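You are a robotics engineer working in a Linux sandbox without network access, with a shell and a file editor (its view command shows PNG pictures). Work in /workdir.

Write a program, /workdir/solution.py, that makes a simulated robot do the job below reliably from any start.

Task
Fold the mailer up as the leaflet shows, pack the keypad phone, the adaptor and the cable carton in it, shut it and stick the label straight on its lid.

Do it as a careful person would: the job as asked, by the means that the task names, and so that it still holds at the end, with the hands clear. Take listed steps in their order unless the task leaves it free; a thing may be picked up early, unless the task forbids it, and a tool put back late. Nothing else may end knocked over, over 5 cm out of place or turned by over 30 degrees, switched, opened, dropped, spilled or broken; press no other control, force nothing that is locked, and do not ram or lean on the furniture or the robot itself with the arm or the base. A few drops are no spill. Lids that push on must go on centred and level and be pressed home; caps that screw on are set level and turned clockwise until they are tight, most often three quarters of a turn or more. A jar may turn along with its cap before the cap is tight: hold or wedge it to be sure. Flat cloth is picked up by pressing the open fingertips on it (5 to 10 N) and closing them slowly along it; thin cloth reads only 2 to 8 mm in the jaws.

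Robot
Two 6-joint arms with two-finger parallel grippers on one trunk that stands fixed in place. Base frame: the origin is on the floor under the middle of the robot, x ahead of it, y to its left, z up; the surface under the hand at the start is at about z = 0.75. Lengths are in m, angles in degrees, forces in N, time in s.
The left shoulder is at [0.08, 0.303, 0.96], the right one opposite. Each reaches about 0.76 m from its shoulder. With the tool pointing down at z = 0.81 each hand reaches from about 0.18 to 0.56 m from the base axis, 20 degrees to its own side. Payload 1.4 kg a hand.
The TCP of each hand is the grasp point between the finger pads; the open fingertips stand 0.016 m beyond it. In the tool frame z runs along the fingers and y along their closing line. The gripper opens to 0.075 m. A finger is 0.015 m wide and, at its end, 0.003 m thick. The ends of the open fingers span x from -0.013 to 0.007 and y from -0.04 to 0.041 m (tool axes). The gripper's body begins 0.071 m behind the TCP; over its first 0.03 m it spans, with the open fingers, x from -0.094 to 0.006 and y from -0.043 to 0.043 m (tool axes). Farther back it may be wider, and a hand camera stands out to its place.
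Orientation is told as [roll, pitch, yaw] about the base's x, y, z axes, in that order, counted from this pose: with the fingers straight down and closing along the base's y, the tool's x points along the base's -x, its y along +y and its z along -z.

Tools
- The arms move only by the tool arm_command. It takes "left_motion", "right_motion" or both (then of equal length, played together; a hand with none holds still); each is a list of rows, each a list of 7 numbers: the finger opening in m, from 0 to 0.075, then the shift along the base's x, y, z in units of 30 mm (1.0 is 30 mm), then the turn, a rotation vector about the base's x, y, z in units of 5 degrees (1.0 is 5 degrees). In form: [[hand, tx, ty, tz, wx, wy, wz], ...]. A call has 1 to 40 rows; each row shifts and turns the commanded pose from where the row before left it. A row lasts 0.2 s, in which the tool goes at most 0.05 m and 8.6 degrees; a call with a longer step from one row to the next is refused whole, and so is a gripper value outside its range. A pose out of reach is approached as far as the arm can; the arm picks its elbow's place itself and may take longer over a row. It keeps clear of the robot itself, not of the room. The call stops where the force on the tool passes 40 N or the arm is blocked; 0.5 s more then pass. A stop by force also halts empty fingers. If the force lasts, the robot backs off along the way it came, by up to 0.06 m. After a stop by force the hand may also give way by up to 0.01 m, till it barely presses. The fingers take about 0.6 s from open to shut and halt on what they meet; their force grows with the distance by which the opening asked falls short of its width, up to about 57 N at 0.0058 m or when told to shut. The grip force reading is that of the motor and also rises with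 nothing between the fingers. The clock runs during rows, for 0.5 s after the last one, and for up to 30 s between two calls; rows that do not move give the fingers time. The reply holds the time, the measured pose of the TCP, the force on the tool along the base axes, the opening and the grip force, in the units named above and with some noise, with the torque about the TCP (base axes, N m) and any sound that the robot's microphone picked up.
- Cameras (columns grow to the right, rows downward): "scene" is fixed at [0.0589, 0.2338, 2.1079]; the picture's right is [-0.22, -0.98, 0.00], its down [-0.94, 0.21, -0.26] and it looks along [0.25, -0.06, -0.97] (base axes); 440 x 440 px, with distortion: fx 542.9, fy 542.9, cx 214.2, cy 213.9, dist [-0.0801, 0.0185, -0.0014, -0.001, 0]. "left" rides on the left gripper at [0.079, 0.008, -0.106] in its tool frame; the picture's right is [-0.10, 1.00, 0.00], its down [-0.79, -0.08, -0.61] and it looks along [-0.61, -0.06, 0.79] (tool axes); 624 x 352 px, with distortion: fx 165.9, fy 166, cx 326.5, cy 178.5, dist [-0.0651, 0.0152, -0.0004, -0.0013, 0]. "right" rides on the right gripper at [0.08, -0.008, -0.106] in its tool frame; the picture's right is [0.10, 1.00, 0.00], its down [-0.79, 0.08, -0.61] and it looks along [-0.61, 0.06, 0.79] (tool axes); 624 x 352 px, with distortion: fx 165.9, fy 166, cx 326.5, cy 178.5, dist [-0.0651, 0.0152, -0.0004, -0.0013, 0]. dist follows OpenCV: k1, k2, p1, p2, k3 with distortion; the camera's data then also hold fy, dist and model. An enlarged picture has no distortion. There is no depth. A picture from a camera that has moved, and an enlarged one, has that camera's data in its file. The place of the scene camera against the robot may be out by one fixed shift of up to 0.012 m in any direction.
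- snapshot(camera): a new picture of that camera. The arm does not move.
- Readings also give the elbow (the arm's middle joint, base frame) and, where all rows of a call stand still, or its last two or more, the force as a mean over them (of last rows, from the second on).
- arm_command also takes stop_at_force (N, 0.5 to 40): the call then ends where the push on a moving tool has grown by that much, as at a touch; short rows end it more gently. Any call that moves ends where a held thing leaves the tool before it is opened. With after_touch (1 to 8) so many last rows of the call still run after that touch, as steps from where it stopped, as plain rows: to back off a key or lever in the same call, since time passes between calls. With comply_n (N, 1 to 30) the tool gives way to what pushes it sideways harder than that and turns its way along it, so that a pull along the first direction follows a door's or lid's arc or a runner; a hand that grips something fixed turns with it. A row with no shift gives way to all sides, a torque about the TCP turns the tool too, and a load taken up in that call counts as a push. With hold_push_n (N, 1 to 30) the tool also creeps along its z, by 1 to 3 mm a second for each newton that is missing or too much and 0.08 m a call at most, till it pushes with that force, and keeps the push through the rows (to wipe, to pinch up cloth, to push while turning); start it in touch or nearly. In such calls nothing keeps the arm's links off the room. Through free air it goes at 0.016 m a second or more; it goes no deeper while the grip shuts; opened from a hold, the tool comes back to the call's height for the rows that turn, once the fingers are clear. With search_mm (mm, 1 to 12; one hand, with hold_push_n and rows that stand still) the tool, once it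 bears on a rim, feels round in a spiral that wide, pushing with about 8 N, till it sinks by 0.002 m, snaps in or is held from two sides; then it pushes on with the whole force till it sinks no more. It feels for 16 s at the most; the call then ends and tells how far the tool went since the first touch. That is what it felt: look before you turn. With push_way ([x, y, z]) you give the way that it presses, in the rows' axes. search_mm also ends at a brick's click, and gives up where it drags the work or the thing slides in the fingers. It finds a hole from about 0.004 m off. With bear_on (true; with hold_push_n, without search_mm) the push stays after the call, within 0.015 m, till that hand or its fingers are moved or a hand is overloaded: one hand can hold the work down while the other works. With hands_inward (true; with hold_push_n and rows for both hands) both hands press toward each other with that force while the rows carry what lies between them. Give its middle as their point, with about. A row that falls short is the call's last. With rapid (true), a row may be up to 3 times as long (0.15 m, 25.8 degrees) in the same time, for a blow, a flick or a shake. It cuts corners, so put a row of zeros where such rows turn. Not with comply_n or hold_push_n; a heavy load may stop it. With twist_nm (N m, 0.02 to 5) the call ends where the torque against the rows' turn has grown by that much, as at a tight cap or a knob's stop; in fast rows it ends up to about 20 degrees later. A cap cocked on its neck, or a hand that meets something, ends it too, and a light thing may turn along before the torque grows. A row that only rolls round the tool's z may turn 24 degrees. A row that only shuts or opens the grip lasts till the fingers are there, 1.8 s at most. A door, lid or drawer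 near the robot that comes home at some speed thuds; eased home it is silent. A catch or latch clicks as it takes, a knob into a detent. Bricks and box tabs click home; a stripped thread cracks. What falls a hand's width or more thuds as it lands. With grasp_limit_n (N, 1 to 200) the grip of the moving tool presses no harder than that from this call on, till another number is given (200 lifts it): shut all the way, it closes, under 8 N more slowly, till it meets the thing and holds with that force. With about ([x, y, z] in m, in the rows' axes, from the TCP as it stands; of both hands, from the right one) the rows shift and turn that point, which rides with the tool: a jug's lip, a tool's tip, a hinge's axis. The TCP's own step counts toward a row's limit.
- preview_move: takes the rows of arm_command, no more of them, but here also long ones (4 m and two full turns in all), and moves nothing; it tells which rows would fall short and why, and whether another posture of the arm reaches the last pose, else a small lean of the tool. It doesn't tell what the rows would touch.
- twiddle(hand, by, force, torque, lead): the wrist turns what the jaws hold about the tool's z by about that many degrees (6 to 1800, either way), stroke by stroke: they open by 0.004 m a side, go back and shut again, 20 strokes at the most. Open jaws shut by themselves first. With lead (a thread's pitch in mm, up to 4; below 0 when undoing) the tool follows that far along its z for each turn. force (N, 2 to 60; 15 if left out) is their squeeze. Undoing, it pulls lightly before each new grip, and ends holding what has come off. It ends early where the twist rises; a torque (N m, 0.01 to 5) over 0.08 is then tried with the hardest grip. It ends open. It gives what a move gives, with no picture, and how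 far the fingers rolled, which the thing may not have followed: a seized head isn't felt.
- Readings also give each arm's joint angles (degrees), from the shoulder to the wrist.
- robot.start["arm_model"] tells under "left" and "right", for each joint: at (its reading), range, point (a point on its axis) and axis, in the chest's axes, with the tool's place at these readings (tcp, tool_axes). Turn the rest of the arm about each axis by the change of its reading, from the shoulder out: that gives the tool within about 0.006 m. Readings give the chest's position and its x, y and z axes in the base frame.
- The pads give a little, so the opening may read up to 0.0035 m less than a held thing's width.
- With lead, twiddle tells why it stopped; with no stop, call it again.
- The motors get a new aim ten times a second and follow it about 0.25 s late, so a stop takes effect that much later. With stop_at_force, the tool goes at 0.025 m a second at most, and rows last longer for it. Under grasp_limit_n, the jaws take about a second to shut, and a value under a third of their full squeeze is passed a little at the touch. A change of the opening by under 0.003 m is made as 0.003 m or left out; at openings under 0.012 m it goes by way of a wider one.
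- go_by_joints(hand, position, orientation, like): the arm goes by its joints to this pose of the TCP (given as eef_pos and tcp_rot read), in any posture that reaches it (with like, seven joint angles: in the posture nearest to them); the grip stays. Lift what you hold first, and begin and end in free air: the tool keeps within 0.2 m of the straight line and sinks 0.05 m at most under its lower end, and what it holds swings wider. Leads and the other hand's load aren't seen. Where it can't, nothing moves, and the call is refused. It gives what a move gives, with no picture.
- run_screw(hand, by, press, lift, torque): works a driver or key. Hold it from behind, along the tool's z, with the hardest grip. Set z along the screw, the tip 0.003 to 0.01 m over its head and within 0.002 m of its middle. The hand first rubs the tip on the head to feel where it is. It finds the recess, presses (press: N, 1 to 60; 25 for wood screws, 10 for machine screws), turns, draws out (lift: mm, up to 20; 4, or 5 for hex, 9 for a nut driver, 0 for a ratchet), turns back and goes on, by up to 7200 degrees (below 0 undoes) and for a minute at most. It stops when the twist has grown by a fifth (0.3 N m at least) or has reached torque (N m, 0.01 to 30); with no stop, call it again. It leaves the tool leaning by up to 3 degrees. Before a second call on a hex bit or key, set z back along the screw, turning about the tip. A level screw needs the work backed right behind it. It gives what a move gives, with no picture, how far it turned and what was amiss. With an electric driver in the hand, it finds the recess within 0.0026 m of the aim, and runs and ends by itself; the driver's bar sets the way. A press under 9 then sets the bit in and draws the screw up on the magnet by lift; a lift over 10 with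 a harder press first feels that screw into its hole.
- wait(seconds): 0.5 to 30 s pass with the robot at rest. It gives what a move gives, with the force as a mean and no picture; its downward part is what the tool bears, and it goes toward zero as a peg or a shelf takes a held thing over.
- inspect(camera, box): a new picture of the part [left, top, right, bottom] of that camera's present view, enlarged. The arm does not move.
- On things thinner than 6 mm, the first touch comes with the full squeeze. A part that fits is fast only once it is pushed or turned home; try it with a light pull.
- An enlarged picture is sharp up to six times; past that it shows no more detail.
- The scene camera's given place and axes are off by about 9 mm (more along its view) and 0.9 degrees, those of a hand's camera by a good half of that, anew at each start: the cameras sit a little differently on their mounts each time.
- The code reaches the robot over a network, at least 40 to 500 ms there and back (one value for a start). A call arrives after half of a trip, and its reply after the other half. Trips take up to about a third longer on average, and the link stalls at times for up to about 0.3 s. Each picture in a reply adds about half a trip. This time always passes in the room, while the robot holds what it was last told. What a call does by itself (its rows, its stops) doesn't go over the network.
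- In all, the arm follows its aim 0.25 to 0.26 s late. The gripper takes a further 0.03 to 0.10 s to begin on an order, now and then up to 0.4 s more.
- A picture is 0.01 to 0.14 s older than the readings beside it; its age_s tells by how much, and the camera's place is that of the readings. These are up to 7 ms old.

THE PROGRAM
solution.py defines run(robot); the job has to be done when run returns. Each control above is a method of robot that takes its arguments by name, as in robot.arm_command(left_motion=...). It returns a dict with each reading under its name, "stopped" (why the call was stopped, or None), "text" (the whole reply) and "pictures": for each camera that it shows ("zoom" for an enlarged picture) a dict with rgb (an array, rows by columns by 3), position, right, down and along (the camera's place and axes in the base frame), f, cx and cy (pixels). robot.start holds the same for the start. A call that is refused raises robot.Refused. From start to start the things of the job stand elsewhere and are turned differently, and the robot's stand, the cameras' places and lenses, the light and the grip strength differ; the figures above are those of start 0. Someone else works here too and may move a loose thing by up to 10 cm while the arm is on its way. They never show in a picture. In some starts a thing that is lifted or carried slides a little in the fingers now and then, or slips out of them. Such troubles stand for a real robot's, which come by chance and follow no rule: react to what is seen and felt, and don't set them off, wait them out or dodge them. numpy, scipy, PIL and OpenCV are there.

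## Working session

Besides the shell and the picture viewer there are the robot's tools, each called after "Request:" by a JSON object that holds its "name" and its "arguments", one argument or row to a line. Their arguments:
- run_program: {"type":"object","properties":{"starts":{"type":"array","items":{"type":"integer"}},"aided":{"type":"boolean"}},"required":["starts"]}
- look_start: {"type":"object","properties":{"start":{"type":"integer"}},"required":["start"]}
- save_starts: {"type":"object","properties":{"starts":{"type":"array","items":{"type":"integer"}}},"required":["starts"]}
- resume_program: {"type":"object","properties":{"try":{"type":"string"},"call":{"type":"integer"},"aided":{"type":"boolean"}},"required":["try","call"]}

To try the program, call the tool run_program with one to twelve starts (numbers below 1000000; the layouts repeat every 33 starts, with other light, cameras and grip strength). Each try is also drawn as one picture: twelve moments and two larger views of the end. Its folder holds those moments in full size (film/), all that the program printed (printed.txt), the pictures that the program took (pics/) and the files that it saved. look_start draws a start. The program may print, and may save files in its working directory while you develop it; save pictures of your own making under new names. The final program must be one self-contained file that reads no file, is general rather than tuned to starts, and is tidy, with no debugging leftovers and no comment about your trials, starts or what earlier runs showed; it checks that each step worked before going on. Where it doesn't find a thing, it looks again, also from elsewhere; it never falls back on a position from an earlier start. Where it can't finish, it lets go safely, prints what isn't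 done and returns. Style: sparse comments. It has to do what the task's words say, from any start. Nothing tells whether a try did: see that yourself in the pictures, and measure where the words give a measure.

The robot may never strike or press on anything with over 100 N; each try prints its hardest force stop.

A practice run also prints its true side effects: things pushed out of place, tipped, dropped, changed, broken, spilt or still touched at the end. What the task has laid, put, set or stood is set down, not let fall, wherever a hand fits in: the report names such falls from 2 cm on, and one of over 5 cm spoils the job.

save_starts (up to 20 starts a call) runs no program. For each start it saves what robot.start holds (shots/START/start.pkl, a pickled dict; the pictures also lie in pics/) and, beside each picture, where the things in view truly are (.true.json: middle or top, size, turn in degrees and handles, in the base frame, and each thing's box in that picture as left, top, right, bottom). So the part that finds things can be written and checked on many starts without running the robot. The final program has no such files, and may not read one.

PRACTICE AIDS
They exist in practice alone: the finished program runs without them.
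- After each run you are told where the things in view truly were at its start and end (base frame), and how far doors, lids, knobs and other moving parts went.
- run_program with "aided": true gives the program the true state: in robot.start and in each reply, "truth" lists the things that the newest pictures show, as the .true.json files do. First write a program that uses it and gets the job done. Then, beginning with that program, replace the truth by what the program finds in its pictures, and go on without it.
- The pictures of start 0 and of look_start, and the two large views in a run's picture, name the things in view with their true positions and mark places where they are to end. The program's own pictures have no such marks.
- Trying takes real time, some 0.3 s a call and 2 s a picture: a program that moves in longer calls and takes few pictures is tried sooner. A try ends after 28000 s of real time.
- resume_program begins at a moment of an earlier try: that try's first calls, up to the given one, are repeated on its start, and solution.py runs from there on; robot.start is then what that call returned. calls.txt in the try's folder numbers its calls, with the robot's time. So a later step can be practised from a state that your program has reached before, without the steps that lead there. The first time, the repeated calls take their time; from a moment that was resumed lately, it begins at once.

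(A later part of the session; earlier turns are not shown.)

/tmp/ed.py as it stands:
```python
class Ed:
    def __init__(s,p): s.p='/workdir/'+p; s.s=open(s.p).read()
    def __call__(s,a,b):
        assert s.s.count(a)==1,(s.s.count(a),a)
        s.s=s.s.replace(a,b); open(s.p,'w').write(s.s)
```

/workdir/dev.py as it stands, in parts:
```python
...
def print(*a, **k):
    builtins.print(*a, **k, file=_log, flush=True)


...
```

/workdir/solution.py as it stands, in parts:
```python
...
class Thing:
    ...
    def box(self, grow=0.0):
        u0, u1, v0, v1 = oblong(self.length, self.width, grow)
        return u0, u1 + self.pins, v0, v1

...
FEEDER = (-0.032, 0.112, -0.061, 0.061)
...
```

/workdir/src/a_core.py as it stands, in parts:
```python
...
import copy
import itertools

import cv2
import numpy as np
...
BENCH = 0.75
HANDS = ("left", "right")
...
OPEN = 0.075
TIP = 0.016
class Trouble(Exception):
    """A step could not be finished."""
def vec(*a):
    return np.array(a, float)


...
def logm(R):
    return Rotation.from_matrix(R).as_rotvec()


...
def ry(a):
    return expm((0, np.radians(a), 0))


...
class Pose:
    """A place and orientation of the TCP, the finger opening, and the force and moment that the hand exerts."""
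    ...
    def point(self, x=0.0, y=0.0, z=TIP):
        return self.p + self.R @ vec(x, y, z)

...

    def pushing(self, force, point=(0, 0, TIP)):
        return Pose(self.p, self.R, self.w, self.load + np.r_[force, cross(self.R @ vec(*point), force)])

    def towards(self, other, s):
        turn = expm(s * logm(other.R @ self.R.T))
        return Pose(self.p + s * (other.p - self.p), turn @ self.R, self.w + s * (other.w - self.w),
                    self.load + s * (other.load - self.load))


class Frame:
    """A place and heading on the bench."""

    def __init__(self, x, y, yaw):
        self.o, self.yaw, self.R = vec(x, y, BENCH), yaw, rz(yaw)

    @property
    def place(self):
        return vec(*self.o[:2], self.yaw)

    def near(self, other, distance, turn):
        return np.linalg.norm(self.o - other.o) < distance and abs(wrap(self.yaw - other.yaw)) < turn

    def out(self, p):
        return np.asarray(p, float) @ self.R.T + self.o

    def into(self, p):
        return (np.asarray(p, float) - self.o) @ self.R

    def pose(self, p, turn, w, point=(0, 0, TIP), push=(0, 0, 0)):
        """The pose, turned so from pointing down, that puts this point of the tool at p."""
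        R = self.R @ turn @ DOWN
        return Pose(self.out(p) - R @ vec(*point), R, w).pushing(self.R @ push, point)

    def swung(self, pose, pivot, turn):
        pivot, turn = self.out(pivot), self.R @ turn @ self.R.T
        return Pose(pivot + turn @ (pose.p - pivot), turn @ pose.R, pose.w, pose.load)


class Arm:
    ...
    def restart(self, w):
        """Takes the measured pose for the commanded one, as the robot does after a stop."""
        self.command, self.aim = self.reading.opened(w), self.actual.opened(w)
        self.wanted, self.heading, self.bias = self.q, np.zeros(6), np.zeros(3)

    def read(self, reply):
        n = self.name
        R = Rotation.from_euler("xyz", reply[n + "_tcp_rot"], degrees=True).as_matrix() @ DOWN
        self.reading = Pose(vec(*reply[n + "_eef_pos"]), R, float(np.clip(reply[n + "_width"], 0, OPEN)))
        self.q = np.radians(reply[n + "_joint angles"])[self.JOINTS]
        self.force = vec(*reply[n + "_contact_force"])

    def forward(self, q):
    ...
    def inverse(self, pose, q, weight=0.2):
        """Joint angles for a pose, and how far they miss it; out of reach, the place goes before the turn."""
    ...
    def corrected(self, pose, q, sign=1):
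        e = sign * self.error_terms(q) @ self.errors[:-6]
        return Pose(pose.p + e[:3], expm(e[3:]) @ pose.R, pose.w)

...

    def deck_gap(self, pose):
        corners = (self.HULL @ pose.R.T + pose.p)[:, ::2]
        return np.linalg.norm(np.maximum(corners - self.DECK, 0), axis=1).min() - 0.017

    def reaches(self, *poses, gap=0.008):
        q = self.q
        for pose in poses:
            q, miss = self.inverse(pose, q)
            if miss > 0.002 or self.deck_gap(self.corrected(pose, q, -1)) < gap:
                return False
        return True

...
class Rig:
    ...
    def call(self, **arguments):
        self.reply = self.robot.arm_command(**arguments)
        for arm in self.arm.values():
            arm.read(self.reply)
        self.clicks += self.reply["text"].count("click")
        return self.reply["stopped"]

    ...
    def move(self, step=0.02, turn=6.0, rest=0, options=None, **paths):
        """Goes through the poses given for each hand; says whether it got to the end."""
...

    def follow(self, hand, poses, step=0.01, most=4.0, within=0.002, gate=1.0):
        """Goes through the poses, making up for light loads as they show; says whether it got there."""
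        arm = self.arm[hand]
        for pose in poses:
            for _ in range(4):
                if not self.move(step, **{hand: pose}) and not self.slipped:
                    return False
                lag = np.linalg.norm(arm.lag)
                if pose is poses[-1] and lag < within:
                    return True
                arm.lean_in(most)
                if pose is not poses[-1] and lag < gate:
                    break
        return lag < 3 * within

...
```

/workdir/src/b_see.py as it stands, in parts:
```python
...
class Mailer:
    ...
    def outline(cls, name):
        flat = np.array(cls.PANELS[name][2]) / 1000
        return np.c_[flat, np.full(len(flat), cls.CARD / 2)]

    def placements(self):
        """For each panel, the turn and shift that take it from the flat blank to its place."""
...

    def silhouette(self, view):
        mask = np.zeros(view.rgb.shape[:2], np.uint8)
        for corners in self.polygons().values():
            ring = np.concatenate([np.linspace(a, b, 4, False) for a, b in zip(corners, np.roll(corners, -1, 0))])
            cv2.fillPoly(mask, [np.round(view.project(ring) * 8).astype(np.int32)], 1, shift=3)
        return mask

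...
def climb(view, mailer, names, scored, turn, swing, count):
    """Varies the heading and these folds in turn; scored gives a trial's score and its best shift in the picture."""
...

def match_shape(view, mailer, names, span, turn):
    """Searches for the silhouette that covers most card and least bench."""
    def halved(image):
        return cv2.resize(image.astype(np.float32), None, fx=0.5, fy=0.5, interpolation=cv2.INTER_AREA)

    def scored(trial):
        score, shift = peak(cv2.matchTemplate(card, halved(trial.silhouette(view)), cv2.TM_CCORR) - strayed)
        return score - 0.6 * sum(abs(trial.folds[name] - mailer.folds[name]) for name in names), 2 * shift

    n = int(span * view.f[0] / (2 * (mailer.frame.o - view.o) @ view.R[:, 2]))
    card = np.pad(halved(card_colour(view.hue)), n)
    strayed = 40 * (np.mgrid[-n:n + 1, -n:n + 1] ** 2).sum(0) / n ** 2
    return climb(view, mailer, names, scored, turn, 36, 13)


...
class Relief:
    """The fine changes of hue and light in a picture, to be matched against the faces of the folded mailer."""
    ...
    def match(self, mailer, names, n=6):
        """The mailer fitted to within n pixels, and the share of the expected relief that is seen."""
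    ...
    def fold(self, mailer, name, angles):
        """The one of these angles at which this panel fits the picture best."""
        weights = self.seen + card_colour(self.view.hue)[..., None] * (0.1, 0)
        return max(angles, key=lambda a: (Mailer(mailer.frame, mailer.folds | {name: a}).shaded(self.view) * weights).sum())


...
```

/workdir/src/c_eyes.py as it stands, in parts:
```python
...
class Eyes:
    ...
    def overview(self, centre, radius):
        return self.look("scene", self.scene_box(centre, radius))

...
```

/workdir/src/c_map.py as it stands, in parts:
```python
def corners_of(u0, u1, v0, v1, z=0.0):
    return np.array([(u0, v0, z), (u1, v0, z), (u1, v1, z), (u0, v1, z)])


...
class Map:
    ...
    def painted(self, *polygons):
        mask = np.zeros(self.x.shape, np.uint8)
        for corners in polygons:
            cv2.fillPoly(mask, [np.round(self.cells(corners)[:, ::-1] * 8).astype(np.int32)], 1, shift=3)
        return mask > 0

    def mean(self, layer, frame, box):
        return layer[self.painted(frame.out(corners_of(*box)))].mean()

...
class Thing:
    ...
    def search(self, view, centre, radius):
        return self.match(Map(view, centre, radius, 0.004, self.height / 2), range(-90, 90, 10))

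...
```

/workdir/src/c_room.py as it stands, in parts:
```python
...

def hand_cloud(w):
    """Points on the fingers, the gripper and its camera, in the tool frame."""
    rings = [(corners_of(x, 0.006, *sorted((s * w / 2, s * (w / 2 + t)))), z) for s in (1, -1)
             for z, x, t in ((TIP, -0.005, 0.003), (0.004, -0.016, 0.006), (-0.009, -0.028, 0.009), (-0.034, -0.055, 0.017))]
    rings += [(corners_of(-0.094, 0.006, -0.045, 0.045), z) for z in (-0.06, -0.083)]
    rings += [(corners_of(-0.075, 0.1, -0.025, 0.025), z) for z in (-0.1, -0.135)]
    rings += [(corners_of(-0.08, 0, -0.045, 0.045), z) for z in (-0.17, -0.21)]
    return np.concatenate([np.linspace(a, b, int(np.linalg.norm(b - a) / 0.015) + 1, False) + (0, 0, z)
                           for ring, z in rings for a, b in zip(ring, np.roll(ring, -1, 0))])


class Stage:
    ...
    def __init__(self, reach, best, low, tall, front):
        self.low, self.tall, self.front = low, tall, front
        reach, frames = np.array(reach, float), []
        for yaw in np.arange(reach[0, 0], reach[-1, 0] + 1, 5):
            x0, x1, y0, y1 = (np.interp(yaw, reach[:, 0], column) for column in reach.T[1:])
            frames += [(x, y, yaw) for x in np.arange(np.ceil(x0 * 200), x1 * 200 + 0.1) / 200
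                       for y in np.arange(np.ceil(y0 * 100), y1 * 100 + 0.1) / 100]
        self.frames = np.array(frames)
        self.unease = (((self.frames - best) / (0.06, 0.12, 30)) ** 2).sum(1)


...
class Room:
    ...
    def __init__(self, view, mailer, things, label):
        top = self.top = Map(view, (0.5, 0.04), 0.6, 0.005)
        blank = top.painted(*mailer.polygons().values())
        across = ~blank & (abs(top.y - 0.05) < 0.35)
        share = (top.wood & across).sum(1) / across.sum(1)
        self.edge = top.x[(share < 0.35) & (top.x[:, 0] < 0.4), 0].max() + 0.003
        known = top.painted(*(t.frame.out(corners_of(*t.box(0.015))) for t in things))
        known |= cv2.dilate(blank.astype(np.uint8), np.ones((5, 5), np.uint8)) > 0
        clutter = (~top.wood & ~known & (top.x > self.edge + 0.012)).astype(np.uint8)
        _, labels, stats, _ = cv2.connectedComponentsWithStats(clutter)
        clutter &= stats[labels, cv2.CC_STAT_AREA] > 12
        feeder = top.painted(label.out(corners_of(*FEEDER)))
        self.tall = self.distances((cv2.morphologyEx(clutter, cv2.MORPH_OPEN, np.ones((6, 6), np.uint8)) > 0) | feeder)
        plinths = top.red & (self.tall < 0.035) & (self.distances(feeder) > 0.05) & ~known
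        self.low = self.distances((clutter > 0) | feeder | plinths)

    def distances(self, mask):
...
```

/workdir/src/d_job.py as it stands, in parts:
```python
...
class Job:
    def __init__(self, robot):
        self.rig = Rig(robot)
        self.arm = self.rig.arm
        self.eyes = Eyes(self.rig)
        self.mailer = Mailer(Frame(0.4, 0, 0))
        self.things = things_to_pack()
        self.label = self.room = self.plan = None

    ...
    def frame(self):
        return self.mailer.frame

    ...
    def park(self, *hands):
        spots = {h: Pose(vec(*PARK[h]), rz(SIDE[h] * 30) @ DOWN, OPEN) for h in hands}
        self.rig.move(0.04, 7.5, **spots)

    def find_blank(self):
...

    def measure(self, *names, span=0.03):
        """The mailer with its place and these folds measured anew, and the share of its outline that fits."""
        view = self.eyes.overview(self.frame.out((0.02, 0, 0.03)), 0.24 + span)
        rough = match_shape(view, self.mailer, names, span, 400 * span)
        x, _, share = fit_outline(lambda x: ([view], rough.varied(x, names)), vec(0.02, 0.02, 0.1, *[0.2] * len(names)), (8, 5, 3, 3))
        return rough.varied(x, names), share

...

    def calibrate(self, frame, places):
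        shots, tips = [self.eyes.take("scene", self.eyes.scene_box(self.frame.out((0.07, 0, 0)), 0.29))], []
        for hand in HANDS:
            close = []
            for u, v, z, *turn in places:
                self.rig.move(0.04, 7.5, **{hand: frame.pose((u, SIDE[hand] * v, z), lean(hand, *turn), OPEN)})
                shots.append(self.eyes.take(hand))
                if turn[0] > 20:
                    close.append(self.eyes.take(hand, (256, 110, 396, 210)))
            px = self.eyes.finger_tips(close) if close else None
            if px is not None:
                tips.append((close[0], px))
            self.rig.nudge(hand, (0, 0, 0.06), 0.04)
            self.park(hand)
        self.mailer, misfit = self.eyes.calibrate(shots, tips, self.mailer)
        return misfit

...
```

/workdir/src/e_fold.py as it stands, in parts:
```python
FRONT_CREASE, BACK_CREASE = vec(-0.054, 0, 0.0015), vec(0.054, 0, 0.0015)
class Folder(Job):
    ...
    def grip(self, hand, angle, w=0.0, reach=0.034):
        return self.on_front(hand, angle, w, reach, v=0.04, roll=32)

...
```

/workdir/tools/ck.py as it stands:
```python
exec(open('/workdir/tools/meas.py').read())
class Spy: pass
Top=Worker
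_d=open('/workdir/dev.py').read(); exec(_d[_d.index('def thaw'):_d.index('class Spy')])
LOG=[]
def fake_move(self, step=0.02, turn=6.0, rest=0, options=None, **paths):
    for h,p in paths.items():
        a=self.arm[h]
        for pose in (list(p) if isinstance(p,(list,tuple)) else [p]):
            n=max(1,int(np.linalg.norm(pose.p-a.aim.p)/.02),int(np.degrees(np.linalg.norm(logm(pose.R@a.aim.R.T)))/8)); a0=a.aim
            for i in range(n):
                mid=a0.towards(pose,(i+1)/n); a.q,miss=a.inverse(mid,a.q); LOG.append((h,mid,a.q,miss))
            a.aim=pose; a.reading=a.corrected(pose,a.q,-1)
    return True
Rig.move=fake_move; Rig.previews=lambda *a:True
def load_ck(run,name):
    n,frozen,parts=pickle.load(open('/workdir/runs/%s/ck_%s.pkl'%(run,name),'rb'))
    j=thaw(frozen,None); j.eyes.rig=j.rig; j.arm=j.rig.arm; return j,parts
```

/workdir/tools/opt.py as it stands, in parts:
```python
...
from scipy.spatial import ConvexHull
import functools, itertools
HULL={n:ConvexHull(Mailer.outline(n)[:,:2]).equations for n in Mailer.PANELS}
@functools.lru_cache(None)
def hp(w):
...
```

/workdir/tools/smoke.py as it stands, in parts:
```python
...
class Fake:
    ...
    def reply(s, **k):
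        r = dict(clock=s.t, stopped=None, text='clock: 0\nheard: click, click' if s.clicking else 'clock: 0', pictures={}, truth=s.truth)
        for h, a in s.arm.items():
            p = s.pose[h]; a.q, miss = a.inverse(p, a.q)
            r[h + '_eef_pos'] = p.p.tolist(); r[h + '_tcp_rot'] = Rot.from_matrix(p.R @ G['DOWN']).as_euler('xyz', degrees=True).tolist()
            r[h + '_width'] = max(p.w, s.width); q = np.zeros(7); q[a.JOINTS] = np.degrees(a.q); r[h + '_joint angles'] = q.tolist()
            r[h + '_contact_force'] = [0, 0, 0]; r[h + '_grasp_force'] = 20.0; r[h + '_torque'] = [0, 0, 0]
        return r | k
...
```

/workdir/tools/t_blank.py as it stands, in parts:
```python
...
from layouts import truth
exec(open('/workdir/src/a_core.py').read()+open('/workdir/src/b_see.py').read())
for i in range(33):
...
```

```bash
cd /workdir; python3 - <<'E'
exec(open('/workdir/tools/ed.py').read())
r=Ed('src/a_core.py')
r('import itertools\n','import itertools\nimport re\n')
r('''    def pushing(self, force, point=(0, 0, TIP)):''','''    def eased(self, share=0.0):
        return Pose(self.p, self.R, self.w, share * self.load)

    def pushing(self, force, point=(0, 0, TIP)):''')
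s=open('src/a_core.py').read()
a=s.index('    @property\n    def slipped'); b=s.index('    def follow(')
s=s[:a]+'''    def move(self, step=0.02, turn=6.0, rest=0, options=None, resumes=2, **paths):
        """Goes through the poses given for each hand; says whether it got to the end."""
        paths = {h: list(p) if isinstance(p, (list, tuple)) else [p] for h, p in paths.items()}
        ways = {h: [self.arm[h].aim] for h in paths}
        for k in range(max(map(len, paths.values()))):
            legs = {h: (ways[h][-1], p[min(k, len(p) - 1)]) for h, p in paths.items()}
            n = int(np.ceil(max(max(np.linalg.norm(b.p - a.p) / step, abs(b.w - a.w) / max(step, 0.006),
                                    np.degrees(np.linalg.norm(logm(b.R @ a.R.T))) / turn,
                                    np.linalg.norm(b.load - a.load) / 6, 1)
                                for a, b in legs.values()) - 1e-6))
            for h, (a, b) in legs.items():
                ways[h] += [a.towards(b, (i + 1) / n) for i in range(n)]
        ways = {h: way[1:] + way[-1:] * rest for h, way in ways.items()}
        rows = {h: self.arm[h].rows(way) for h, way in ways.items()}
        length = max(map(len, rows.values()))
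        rows = {h: r + [[r[-1][0], 0, 0, 0, 0, 0, 0]] * (length - len(r)) for h, r in rows.items()}
        for i in range(0, length, 40):
            stopped = self.call(**{h + "_motion": r[i:i + 40] for h, r in rows.items()}, **options or {})
            if stopped:
                told = re.search(r"row (\\d+) \\((left|right) hand", stopped)
                row, culprit = (i + int(told[1]) - 1, told[2]) if told else (i, None)
                remaining = {h: way[min(row, len(way) - 1):] for h, way in ways.items()}
                self.recover(remaining, culprit, resumes)
                harmless = "left the tool" in stopped or told and culprit not in ways
                return bool(harmless and resumes) and self.move(step, turn, 0, options, resumes - 1, **remaining)
            short = [h for h in paths if f"{h} hand out of reach" in self.reply["text"]]
            for h in paths if short and i + 40 < length else short:
                self.arm[h].restart(rows[h][i:i + 40][-1][0])
            if short:
                return False
        return True

    def recover(self, remaining, culprit, again):
        """A stop takes the push off both hands: one that was holding the work takes it up again."""
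        holds = {h: (arm.aim.eased(0.8 if h == culprit else 1), arm.bias) for h, arm in self.arm.items() if h not in remaining}
        for h, arm in self.arm.items():
            arm.restart(remaining[h][0].w if h in remaining else arm.aim.w)
        for h, (aim, bias) in holds.items() if again else ():
            self.arm[h].bias = bias
            self.move(0.01, resumes=0, **{h: [aim.eased(), aim]})

'''+s[b:]
open('src/a_core.py','w').write(s)
r=Ed('src/a_core.py')
r('if not self.move(step, **{hand: pose}) and not self.slipped:','if not self.move(step, **{hand: pose}):')
r('''    def deck_gap(self, pose):''','''    def links(self, q):
        """Points along the middle of the forearm and the wrist."""
        _, _, J, pts = self.forward(q)
        ends = ((pts[2], pts[3]), (pts[3], pts[4]), (pts[3] - 0.02 * J[3:, 3], pts[3] + 0.02 * J[3:, 3]), (pts[4], pts[4] + 0.04 * J[3:, 4]))
        return np.concatenate([np.linspace(a, b, 12) for a, b in ends])

    def deck_gap(self, pose):''')

r=Ed('src/b_see.py')
r('''    def silhouette(self, view):''','''    def distance(self, P):
        """How near these points come to the panels that stand up."""
        gaps = [1.0]
        for name, (R, t) in self.placements().items():
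            corners, Q = self.outline(name), (P - t) @ R
            if (corners @ R[2] + t[2]).max() > BENCH + 0.012:
                gaps.append(np.linalg.norm(Q - np.clip(Q, corners.min(0), corners.max(0)), axis=1).min() - self.CARD / 2)
        return min(gaps)

    def silhouette(self, view):''')
r('def match_shape(view, mailer, names, span, turn):','def match_shape(view, mailer, names, span):')
r('return climb(view, mailer, names, scored, turn, 36, 13)','return climb(view, mailer, names, scored, 400 * span, 24 + 400 * span, 13)')

r=Ed('src/d_job.py')
s=open('src/d_job.py').read()
a=s.index('    def measure('); b=s.index('    def calibrate(')
s=s[:a]+'''    def measure(self, names, span):
        """The share of the mailer that is seen, and the mailer with its place and these folds measured anew."""
        view = self.eyes.overview(self.frame.out((0.02, 0, 0.03)), 0.24 + span)
        rough, relief = match_shape(view, self.mailer, names, span), Relief(view)
        leaning = "lid" if self.mailer.folds["right outer"] else "back"
        mailer, share = relief.match(rough, tuple(dict.fromkeys((leaning, *names))))
        return share, mailer, relief

    def track(self, *names):
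        """Follows the mailer, looking farther afield if need be; says whether it was seen."""
        share, mailer, relief = self.measure(names, 0.03)
        if share < 0.24:
            share, mailer, relief = max((share, mailer, relief), self.measure(names, 0.12), key=lambda found: found[0])
        self.relief = relief
        if share > 0.15:
            self.mailer = mailer
        return share > 0.15

    def find(self, *names):
        """Follows the mailer with the hands out of the way."""
        self.park(*(h for h in HANDS if abs(self.arm[h].aim.p[1]) < 0.4))
        if not (self.track(*names) or self.track("back", "lid", *names)):
            raise Trouble("the mailer is not to be seen")

    def see_folds(self, *names):
        """Reads these folds off the last picture of the mailer."""
        for name in names:
            self.mailer.folds[name] = self.relief.fold(self.mailer, name, range(-15, 111, 5))

'''+s[b:]
open('src/d_job.py','w').write(s)
r=Ed('src/d_job.py')
r('self.label = self.room = self.plan = None','self.label = self.room = self.plan = self.relief = None')
r('''        self.rig.move(0.04, 7.5, **spots)
''','''        if spots:
            self.rig.move(0.04, 7.5, **spots)
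''')
r=Ed('src/c_room.py')
r('''        across = ~blank & (abs(top.y - 0.05) < 0.35)
        share = (top.wood & across).sum(1) / across.sum(1)
        self.edge = top.x[(share < 0.35) & (top.x[:, 0] < 0.4), 0].max() + 0.003
        known = top.painted(*(t.frame.out(corners_of(*t.box(0.015))) for t in things))
''','''        feeder = top.painted(label.out(corners_of(*FEEDER)))
        known = top.painted(*(t.frame.out(corners_of(*t.box(0.015))) for t in things))
        share = (top.wood | blank | known | feeder)[:, abs(top.y[0] - 0.05) < 0.35].mean(1)
        self.edge = top.x[(share < 0.4) & (top.x[:, 0] < 0.4), 0].max() + 0.003
''')
r('''        feeder = top.painted(label.out(corners_of(*FEEDER)))
        self.tall''','''        self.tall''')
r('int(np.linalg.norm(b - a) / 0.015) + 1','int(np.linalg.norm(b - a) / 0.008) + 1')
r('def hand_cloud(w):','@functools.cache\ndef hand_cloud(w):')
Ed('src/a_core.py')('import itertools\n','import functools\nimport itertools\n')
E
cat > /tmp/a.py <<'E'
exec(open('/workdir/tools/ck.py').read())
j,parts=load_ck('088_start13','fold_ends'); arm=j.arm['right']; angle=j.mailer.folds['front']; print(j.frame.place,angle)
for x in (j.frame.o[0],.36,.35):
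  j.mailer.frame=Frame(x,*j.frame.place[1:])
  edge = FRONT_CREASE + ry(angle) @ vec(-0.062, 0, 0)
  for st in (0,5,10,15,20):
    way=[j.frame.swung(j.grip('right',angle,w,reach),edge,ry(st)) for w,reach in ((OPEN,.072),(.06,.046))]+[j.grip('right',angle+4+st,.03),j.grip('right',angle+6+st)]
    print(x,st,[round(1000*arm.deck_gap(arm.corrected(p,arm.inverse(p,arm.q)[0],-1))) for p in way],arm.reaches(*way),[np.round(j.frame.into(p.point(y=s*p.w/2))*1000).astype(int)[::2] for p in way[1:3] for s in (1,-1)])
E
python3 /tmp/a.py
```

```text
[0.367 0.027 4.258] 47.34234772642637
0.36741254193364 0 [-3, 8, 11, 14] False [array([-96,  25]), array([-52,  66]), array([-87,  19]), array([-64,  37])]
0.36741254193364 5 [8, 13, 19, 22] False [array([-98,  25]), array([-51,  62]), array([-85,  21]), array([-60,  38])]
0.36741254193364 10 [20, 18, 28, 32] True [array([-100,   26]), array([-49,  58]), array([-83,  24]), array([-57,  39])]
0.36741254193364 15 [31, 25, 38, 43] True [array([-102,   26]), array([-49,  54]), array([-81,  27]), array([-54,  39])]
0.36741254193364 20 [43, 33, 50, 55] True [array([-104,   27]), array([-48,  50]), array([-79,  29]), array([-51,  39])]
0.36 0 [-9, 1, 3, 6] False [array([-96,  25]), array([-52,  66]), array([-87,  19]), array([-64,  37])]
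0.36 5 [2, 5, 11, 15] False [array([-98,  25]), array([-51,  62]), array([-85,  21]), array([-60,  38])]
0.36 10 [14, 11, 21, 24] True [array([-100,   26]), array([-49,  58]), array([-83,  24]), array([-57,  39])]
0.36 15 [26, 17, 31, 35] True [array([-102,   26]), array([-49,  54]), array([-81,  27]), array([-54,  39])]
0.36 20 [38, 25, 43, 48] True [array([-104,   27]), array([-48,  50]), array([-79,  29]), array([-51,  39])]
0.35 0 [-12, -9, -7, -4] False [array([-96,  25]), array([-52,  66]), array([-87,  19]), array([-64,  37])]
0.35 5 [-2, -5, 1, 5] False [array([-98,  25]), array([-51,  62]), array([-85,  21]), array([-60,  38])]
0.35 10 [9, 1, 11, 14] False [array([-100,   26]), array([-49,  58]), array([-83,  24]), array([-57,  39])]
0.35 15 [20, 8, 21, 26] False [array([-102,   26]), array([-49,  54]), array([-81,  27]), array([-54,  39])]
0.35 20 [31, 16, 33, 39] True [array([-104,   27]), array([-48,  50]), array([-79,  29]), array([-51,  39])]
```

```bash
cd /workdir && wc -l src/*.py dev.py && cat src/a_core.py
```

```text
   372 src/a_core.py
   327 src/b_see.py
   125 src/c_eyes.py
   144 src/c_map.py
   199 src/c_room.py
   143 src/d_job.py
   262 src/e_fold.py
    76 src/f_shut.py
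   188 src/g_pack.py
    77 src/h_label.py
   168 src/z_run.py
   212 dev.py
  2293 total
"""Folds a roll-end mailer, packs three things in it, shuts it and labels it.

Lengths are in metres and angles in degrees. The mailer's frame has its origin on the bench under
the middle of the floor panel, u towards the lid, v to the left and z up.
"""
import copy
import functools
import itertools
import re

import cv2
import numpy as np
from scipy.ndimage import distance_transform_edt
from scipy.optimize import least_squares
from scipy.sparse import csr_matrix
from scipy.sparse.csgraph import dijkstra
from scipy.spatial import cKDTree
from scipy.spatial.transform import Rotation

BENCH = 0.75
HANDS = ("left", "right")
SIDE = {"left": 1, "right": -1}
OTHER = {"left": "right", "right": "left"}
DOWN = np.diag([-1.0, 1.0, -1.0])
OPEN = 0.075
TIP = 0.016


class Trouble(Exception):
    """A step could not be finished."""


def vec(*a):
    return np.array(a, float)


UP = vec(0, 0, 1)


def unit(a):
    return a / np.linalg.norm(a)


def cross(a, b):
    return vec(a[1] * b[2] - a[2] * b[1], a[2] * b[0] - a[0] * b[2], a[0] * b[1] - a[1] * b[0])


def expm(w):
    return cv2.Rodrigues(np.asarray(w, float))[0]


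def logm(R):
    return Rotation.from_matrix(R).as_rotvec()


def rx(a):
    return expm((np.radians(a), 0, 0))


def ry(a):
    return expm((0, np.radians(a), 0))


def rz(a):
    return expm((0, 0, np.radians(a)))


def sin(a):
    return np.sin(np.radians(a))


def cos(a):
    return np.cos(np.radians(a))


def wrap(a, period=360):
    return (a + period / 2) % period - period / 2


def ramp(a, low, high):
    return np.clip((a - low) / (high - low), 0, 1).astype(np.float32)


class Pose:
    """A place and orientation of the TCP, the finger opening, and the force and moment that the hand exerts."""

    def __init__(self, p, R, w, load=(0,) * 6):
        self.p, self.R, self.w, self.load = p, R, w, vec(*load)

    def point(self, x=0.0, y=0.0, z=TIP):
        return self.p + self.R @ vec(x, y, z)

    def shifted(self, d):
        return Pose(self.p + d, self.R, self.w, self.load)

    def opened(self, w):
        return Pose(self.p, self.R, w, self.load)

    def eased(self, share=0.0):
        return Pose(self.p, self.R, self.w, share * self.load)

    def pushing(self, force, point=(0, 0, TIP)):
        return Pose(self.p, self.R, self.w, self.load + np.r_[force, cross(self.R @ vec(*point), force)])

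    def towards(self, other, s):
        turn = expm(s * logm(other.R @ self.R.T))
        return Pose(self.p + s * (other.p - self.p), turn @ self.R, self.w + s * (other.w - self.w),
                    self.load + s * (other.load - self.load))


class Frame:
    """A place and heading on the bench."""

    def __init__(self, x, y, yaw):
        self.o, self.yaw, self.R = vec(x, y, BENCH), yaw, rz(yaw)

    @property
    def place(self):
        return vec(*self.o[:2], self.yaw)

    def near(self, other, distance, turn):
        return np.linalg.norm(self.o - other.o) < distance and abs(wrap(self.yaw - other.yaw)) < turn

    def out(self, p):
        return np.asarray(p, float) @ self.R.T + self.o

    def into(self, p):
        return (np.asarray(p, float) - self.o) @ self.R

    def pose(self, p, turn, w, point=(0, 0, TIP), push=(0, 0, 0)):
        """The pose, turned so from pointing down, that puts this point of the tool at p."""
        R = self.R @ turn @ DOWN
        return Pose(self.out(p) - R @ vec(*point), R, w).pushing(self.R @ push, point)

    def swung(self, pose, pivot, turn):
        pivot, turn = self.out(pivot), self.R @ turn @ self.R.T
        return Pose(pivot + turn @ (pose.p - pivot), turn @ pose.R, pose.w, pose.load)


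class Arm:
    """Kinematics of one arm, and a linear model of how far it truly lies from its readings."""

    JOINTS = [0, 1, 3, 4, 5, 6]
    # joint zeros, sag, shift and tilt of the mount, link lengths, then the camera's shift and turn
    MEAN = vec(*[0] * 6, 0.0005, 0.002, 0.007, 0.008, *[0] * 13)
    SPREAD = vec(*[0.012] * 3, *[0.04] * 3, 0.001, 0.002, 0.005, 0.01, *[0.004] * 3, 0.004, 0.004,
                 0.002, 0.002, *[0.004] * 3, *[0.006] * 3)
    STIFFNESS = vec(68, 68, 68, 11, 11, 10)
    FRICTION = np.radians([0.17, 0.72, 0.52, 0.42, 0.33, 0.33])
    DROOP = np.radians([0, 0, -0.28, 0.12, 0, 0])
    REVERSAL = np.radians([0.1, 0.15, 0.15, 0.3, 0.3, 0.3])
    # the corners of the hand, and the edge of the robot's deck (x, z) that the arm keeps them from
    HULL = np.array([(0.094, 0, -0.124)] + [(x, s * y, z) for s in (1, -1) for x, y, z in (
        (0.004, 0.055, -0.06), (-0.098, 0.052, -0.06), (0.002, 0.042, -0.022), (-0.05, 0.012, -0.142), (-0.025, 0.015, -0.195))])
    DECK = vec(0.154, 0.864)

    def __init__(self, name, start):
        model = start["arm_model"][name]
        chest = vec(*start["chest position"])
        self.name = name
        self.zero = np.radians(model["at"])[self.JOINTS]
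        self.limits = np.radians(model["range"])[self.JOINTS] + (0.04, -0.04)
        self.limits[2, 0] = 0.6
        self.points = np.array(model["point"])[self.JOINTS] + chest
        self.axes = np.array([unit(vec(*model["axis"][j])) for j in self.JOINTS])
        self.tcp = vec(*model["tcp"]) + chest
        self.tool = Rotation.from_matrix(np.array(model["tool_axes"]).T).as_matrix()
        self.errors = self.MEAN.copy()
        self.read(start)
        self.restart(self.reading.w)

    def restart(self, w):
        """Takes the measured pose for the commanded one, as the robot does after a stop."""
        self.command, self.aim = self.reading.opened(w), self.actual.opened(w)
        self.wanted, self.heading, self.bias = self.q, np.zeros(6), np.zeros(3)

    def read(self, reply):
        n = self.name
        R = Rotation.from_euler("xyz", reply[n + "_tcp_rot"], degrees=True).as_matrix() @ DOWN
        self.reading = Pose(vec(*reply[n + "_eef_pos"]), R, float(np.clip(reply[n + "_width"], 0, OPEN)))
        self.q = np.radians(reply[n + "_joint angles"])[self.JOINTS]
        self.force = vec(*reply[n + "_contact_force"])

    def forward(self, q):
        R, t, axes, points = np.eye(3), np.zeros(3), [], []
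        for axis, point, angle in zip(self.axes, self.points, q - self.zero):
            axes.append(R @ axis)
            points.append(R @ point + t)
            turn = expm(axis * angle)
            t = t + R @ (point - turn @ point)
            R = R @ turn
        p, axes, points = R @ self.tcp + t, np.array(axes), np.array(points)
        return p, R @ self.tool, np.vstack([np.cross(axes, p - points).T, axes.T]), points

    def inverse(self, pose, q, weight=0.2):
        """Joint angles for a pose, and how far they miss it; out of reach, the place goes before the turn."""
        low, high = self.limits.T
        for _ in range(30):
            p, R, J, _ = self.forward(q)
            e = np.r_[pose.p - p, weight * logm(pose.R @ R.T)]
            if np.linalg.norm(e) < 2e-4:
                break
            J[3:] *= weight
            for _ in range(2):
                step = J.T @ np.linalg.solve(J @ J.T + 1e-5 * np.eye(6), e)
                J[:, (q <= low) & (step < 0) | (q >= high) & (step > 0)] = 0
            q = np.clip(q + step / max(1.0, abs(step).max() / 0.4), low, high)
            if abs(step).max() < 1e-3:
                break
        miss = np.linalg.norm(e)
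        return (self.inverse(pose, q, 0.03)[0] if miss > 0.002 and weight > 0.1 else q), miss

    def error_terms(self, q):
        """The TCP's shift and turn for one unit of each of the arm's own errors."""
        p, R, J, pts = self.forward(q)
        masses = [(pts[1:3].mean(0), 1.2, 1), (pts[2:4].mean(0), 1.0, 2), (pts[3], 0.8, 3),
                  (p + R @ vec(-0.04, 0, -0.1), 0.7, 5)]
        load = [sum(cross(c - pts[j], (0, 0, -9.8 * m)) @ J[3:, j] for c, m, last in masses if last >= j)
                for j in range(1, 5)]
        shifts = [np.r_[d, 0, 0, 0] for d in np.eye(3)]
        tilts = [np.r_[cross(a, p - pts[0]), a] for a in np.eye(3)[:2]]
        links = [np.r_[unit(pts[j + 1] - pts[j]), 0, 0, 0] for j in (1, 2)]
        return np.column_stack([J, J[:, 1:5] * load, *shifts, *tilts, *links])

    def corrected(self, pose, q, sign=1):
        e = sign * self.error_terms(q) @ self.errors[:-6]
        return Pose(pose.p + e[:3], expm(e[3:]) @ pose.R, pose.w)

    @property
    def actual(self):
        return self.corrected(self.reading, self.q)

    def links(self, q):
        """Points along the middle of the forearm and the wrist."""
        _, _, J, pts = self.forward(q)
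        ends = ((pts[2], pts[3]), (pts[3], pts[4]), (pts[3] - 0.02 * J[3:, 3], pts[3] + 0.02 * J[3:, 3]), (pts[4], pts[4] + 0.04 * J[3:, 4]))
        return np.concatenate([np.linspace(a, b, 12) for a, b in ends])

    def deck_gap(self, pose):
        corners = (self.HULL @ pose.R.T + pose.p)[:, ::2]
        return np.linalg.norm(np.maximum(corners - self.DECK, 0), axis=1).min() - 0.017

    def reaches(self, *poses, gap=0.008):
        q = self.q
        for pose in poses:
            q, miss = self.inverse(pose, q)
            if miss > 0.002 or self.deck_gap(self.corrected(pose, q, -1)) < gap:
                return False
        return True

    @property
    def lag(self):
        return self.aim.point() - self.actual.point()

    def lean_in(self, most, axes=(1, 1, 1)):
        """Adds the push that makes up for the lag, up to so many newtons in the soft directions."""
        _, R, J, _ = self.forward(self.q)
        J = J[:3] + np.cross(J[3:].T, TIP * R[:, 2]).T
        give, ways = np.linalg.eigh(J / self.STIFFNESS @ J.T)
        most = np.maximum(most, 0.004 / give)
        self.bias = ways @ np.clip(self.bias @ ways + 0.75 * (self.lag * axes @ ways) / give, -most, most)

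    def rows(self, way):
        """Command rows that lead the soft joints by their friction and by the push that is wanted."""
        q, rows = self.q, []
        for k, pose in enumerate(way):
            q, _ = self.inverse(pose, q)
            q, _ = self.inverse(self.corrected(pose, q, -1), q)
            wanted = q + self.forward(q)[2].T @ pose.pushing(self.bias).load / self.STIFFNESS
            self.heading = np.clip(self.heading + (wanted - self.wanted) / self.REVERSAL, -1, 1)
            self.wanted = wanted
            p, R = self.forward(wanted + self.FRICTION * self.heading + self.DROOP)[:2]
            while True:
                shift, turn = p - self.command.p, logm(R @ self.command.R.T)
                s = 1 / max(1.0, np.linalg.norm(shift) / 0.049, np.linalg.norm(turn) / np.radians(8.5))
                w = float(np.clip(pose.w, 0, OPEN))
                rows.append([w, *(s * shift / 0.03).tolist(), *(s * np.degrees(turn) / 5).tolist()])
                self.command = Pose(self.command.p + s * shift, expm(s * turn) @ self.command.R, w)
                if s == 1 or k < len(way) - 1:
                    break
        self.aim = way[-1]
        return rows


class Rig:
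    """Moves the two arms along paths that are given in true coordinates."""

    def __init__(self, robot):
        self.robot = robot
        self.arm = {h: Arm(h, robot.start) for h in HANDS}
        self.reply = robot.start
        self.clicks = 0

    def call(self, **arguments):
        self.reply = self.robot.arm_command(**arguments)
        for arm in self.arm.values():
            arm.read(self.reply)
        self.clicks += self.reply["text"].count("click")
        return self.reply["stopped"]

    def previews(self, hand, poses):
        """Whether the robot itself finds these poses in reach, one after the other."""
        arm, rows = self.arm[hand], []
        q, last = arm.q, arm.command
        for pose in poses:
            q, _ = arm.inverse(pose, q)
            pose = arm.corrected(pose, q, -1)
            rows.append([float(pose.w), *((pose.p - last.p) / 0.03).tolist(), *(np.degrees(logm(pose.R @ last.R.T)) / 5).tolist()])
            last = pose
        return "fall short" not in self.robot.preview_move(**{hand + "_motion": rows})["text"]

    def move(self, step=0.02, turn=6.0, rest=0, options=None, resumes=2, **paths):
        """Goes through the poses given for each hand; says whether it got to the end."""
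        paths = {h: list(p) if isinstance(p, (list, tuple)) else [p] for h, p in paths.items()}
        ways = {h: [self.arm[h].aim] for h in paths}
        for k in range(max(map(len, paths.values()))):
            legs = {h: (ways[h][-1], p[min(k, len(p) - 1)]) for h, p in paths.items()}
            n = int(np.ceil(max(max(np.linalg.norm(b.p - a.p) / step, abs(b.w - a.w) / max(step, 0.006),
                                    np.degrees(np.linalg.norm(logm(b.R @ a.R.T))) / turn,
                                    np.linalg.norm(b.load - a.load) / 6, 1)
                                for a, b in legs.values()) - 1e-6))
            for h, (a, b) in legs.items():
                ways[h] += [a.towards(b, (i + 1) / n) for i in range(n)]
        ways = {h: way[1:] + way[-1:] * rest for h, way in ways.items()}
        rows = {h: self.arm[h].rows(way) for h, way in ways.items()}
        length = max(map(len, rows.values()))
        rows = {h: r + [[r[-1][0], 0, 0, 0, 0, 0, 0]] * (length - len(r)) for h, r in rows.items()}
        for i in range(0, length, 40):
            stopped = self.call(**{h + "_motion": r[i:i + 40] for h, r in rows.items()}, **options or {})
            if stopped:
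                told = re.search(r"row (\d+) \((left|right) hand", stopped)
                row, culprit = (i + int(told[1]) - 1, told[2]) if told else (i, None)
                remaining = {h: way[min(row, len(way) - 1):] for h, way in ways.items()}
                self.recover(remaining, culprit, resumes)
                harmless = "left the tool" in stopped or told and culprit not in ways
                return bool(harmless and resumes) and self.move(step, turn, 0, options, resumes - 1, **remaining)
            short = [h for h in paths if f"{h} hand out of reach" in self.reply["text"]]
            for h in paths if short and i + 40 < length else short:
                self.arm[h].restart(rows[h][i:i + 40][-1][0])
            if short:
                return False
        return True

    def recover(self, remaining, culprit, again):
        """A stop takes the push off both hands: one that was holding the work takes it up again."""
        holds = {h: (arm.aim.eased(0.8 if h == culprit else 1), arm.bias) for h, arm in self.arm.items() if h not in remaining}
        for h, arm in self.arm.items():
            arm.restart(remaining[h][0].w if h in remaining else arm.aim.w)
        for h, (aim, bias) in holds.items() if again else ():
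            self.arm[h].bias = bias
            self.move(0.01, resumes=0, **{h: [aim.eased(), aim]})

    def follow(self, hand, poses, step=0.01, most=4.0, within=0.002, gate=1.0):
        """Goes through the poses, making up for light loads as they show; says whether it got there."""
        arm = self.arm[hand]
        for pose in poses:
            for _ in range(4):
                if not self.move(step, **{hand: pose}):
                    return False
                lag = np.linalg.norm(arm.lag)
                if pose is poses[-1] and lag < within:
                    return True
                arm.lean_in(most)
                if pose is not poses[-1] and lag < gate:
                    break
        return lag < 3 * within

    def relax(self, hand):
        self.arm[hand].bias = np.zeros(3)

    def nudge(self, hand, shift, step=0.01):
        return self.move(step, **{hand: self.arm[hand].aim.shifted(vec(*shift))})
```

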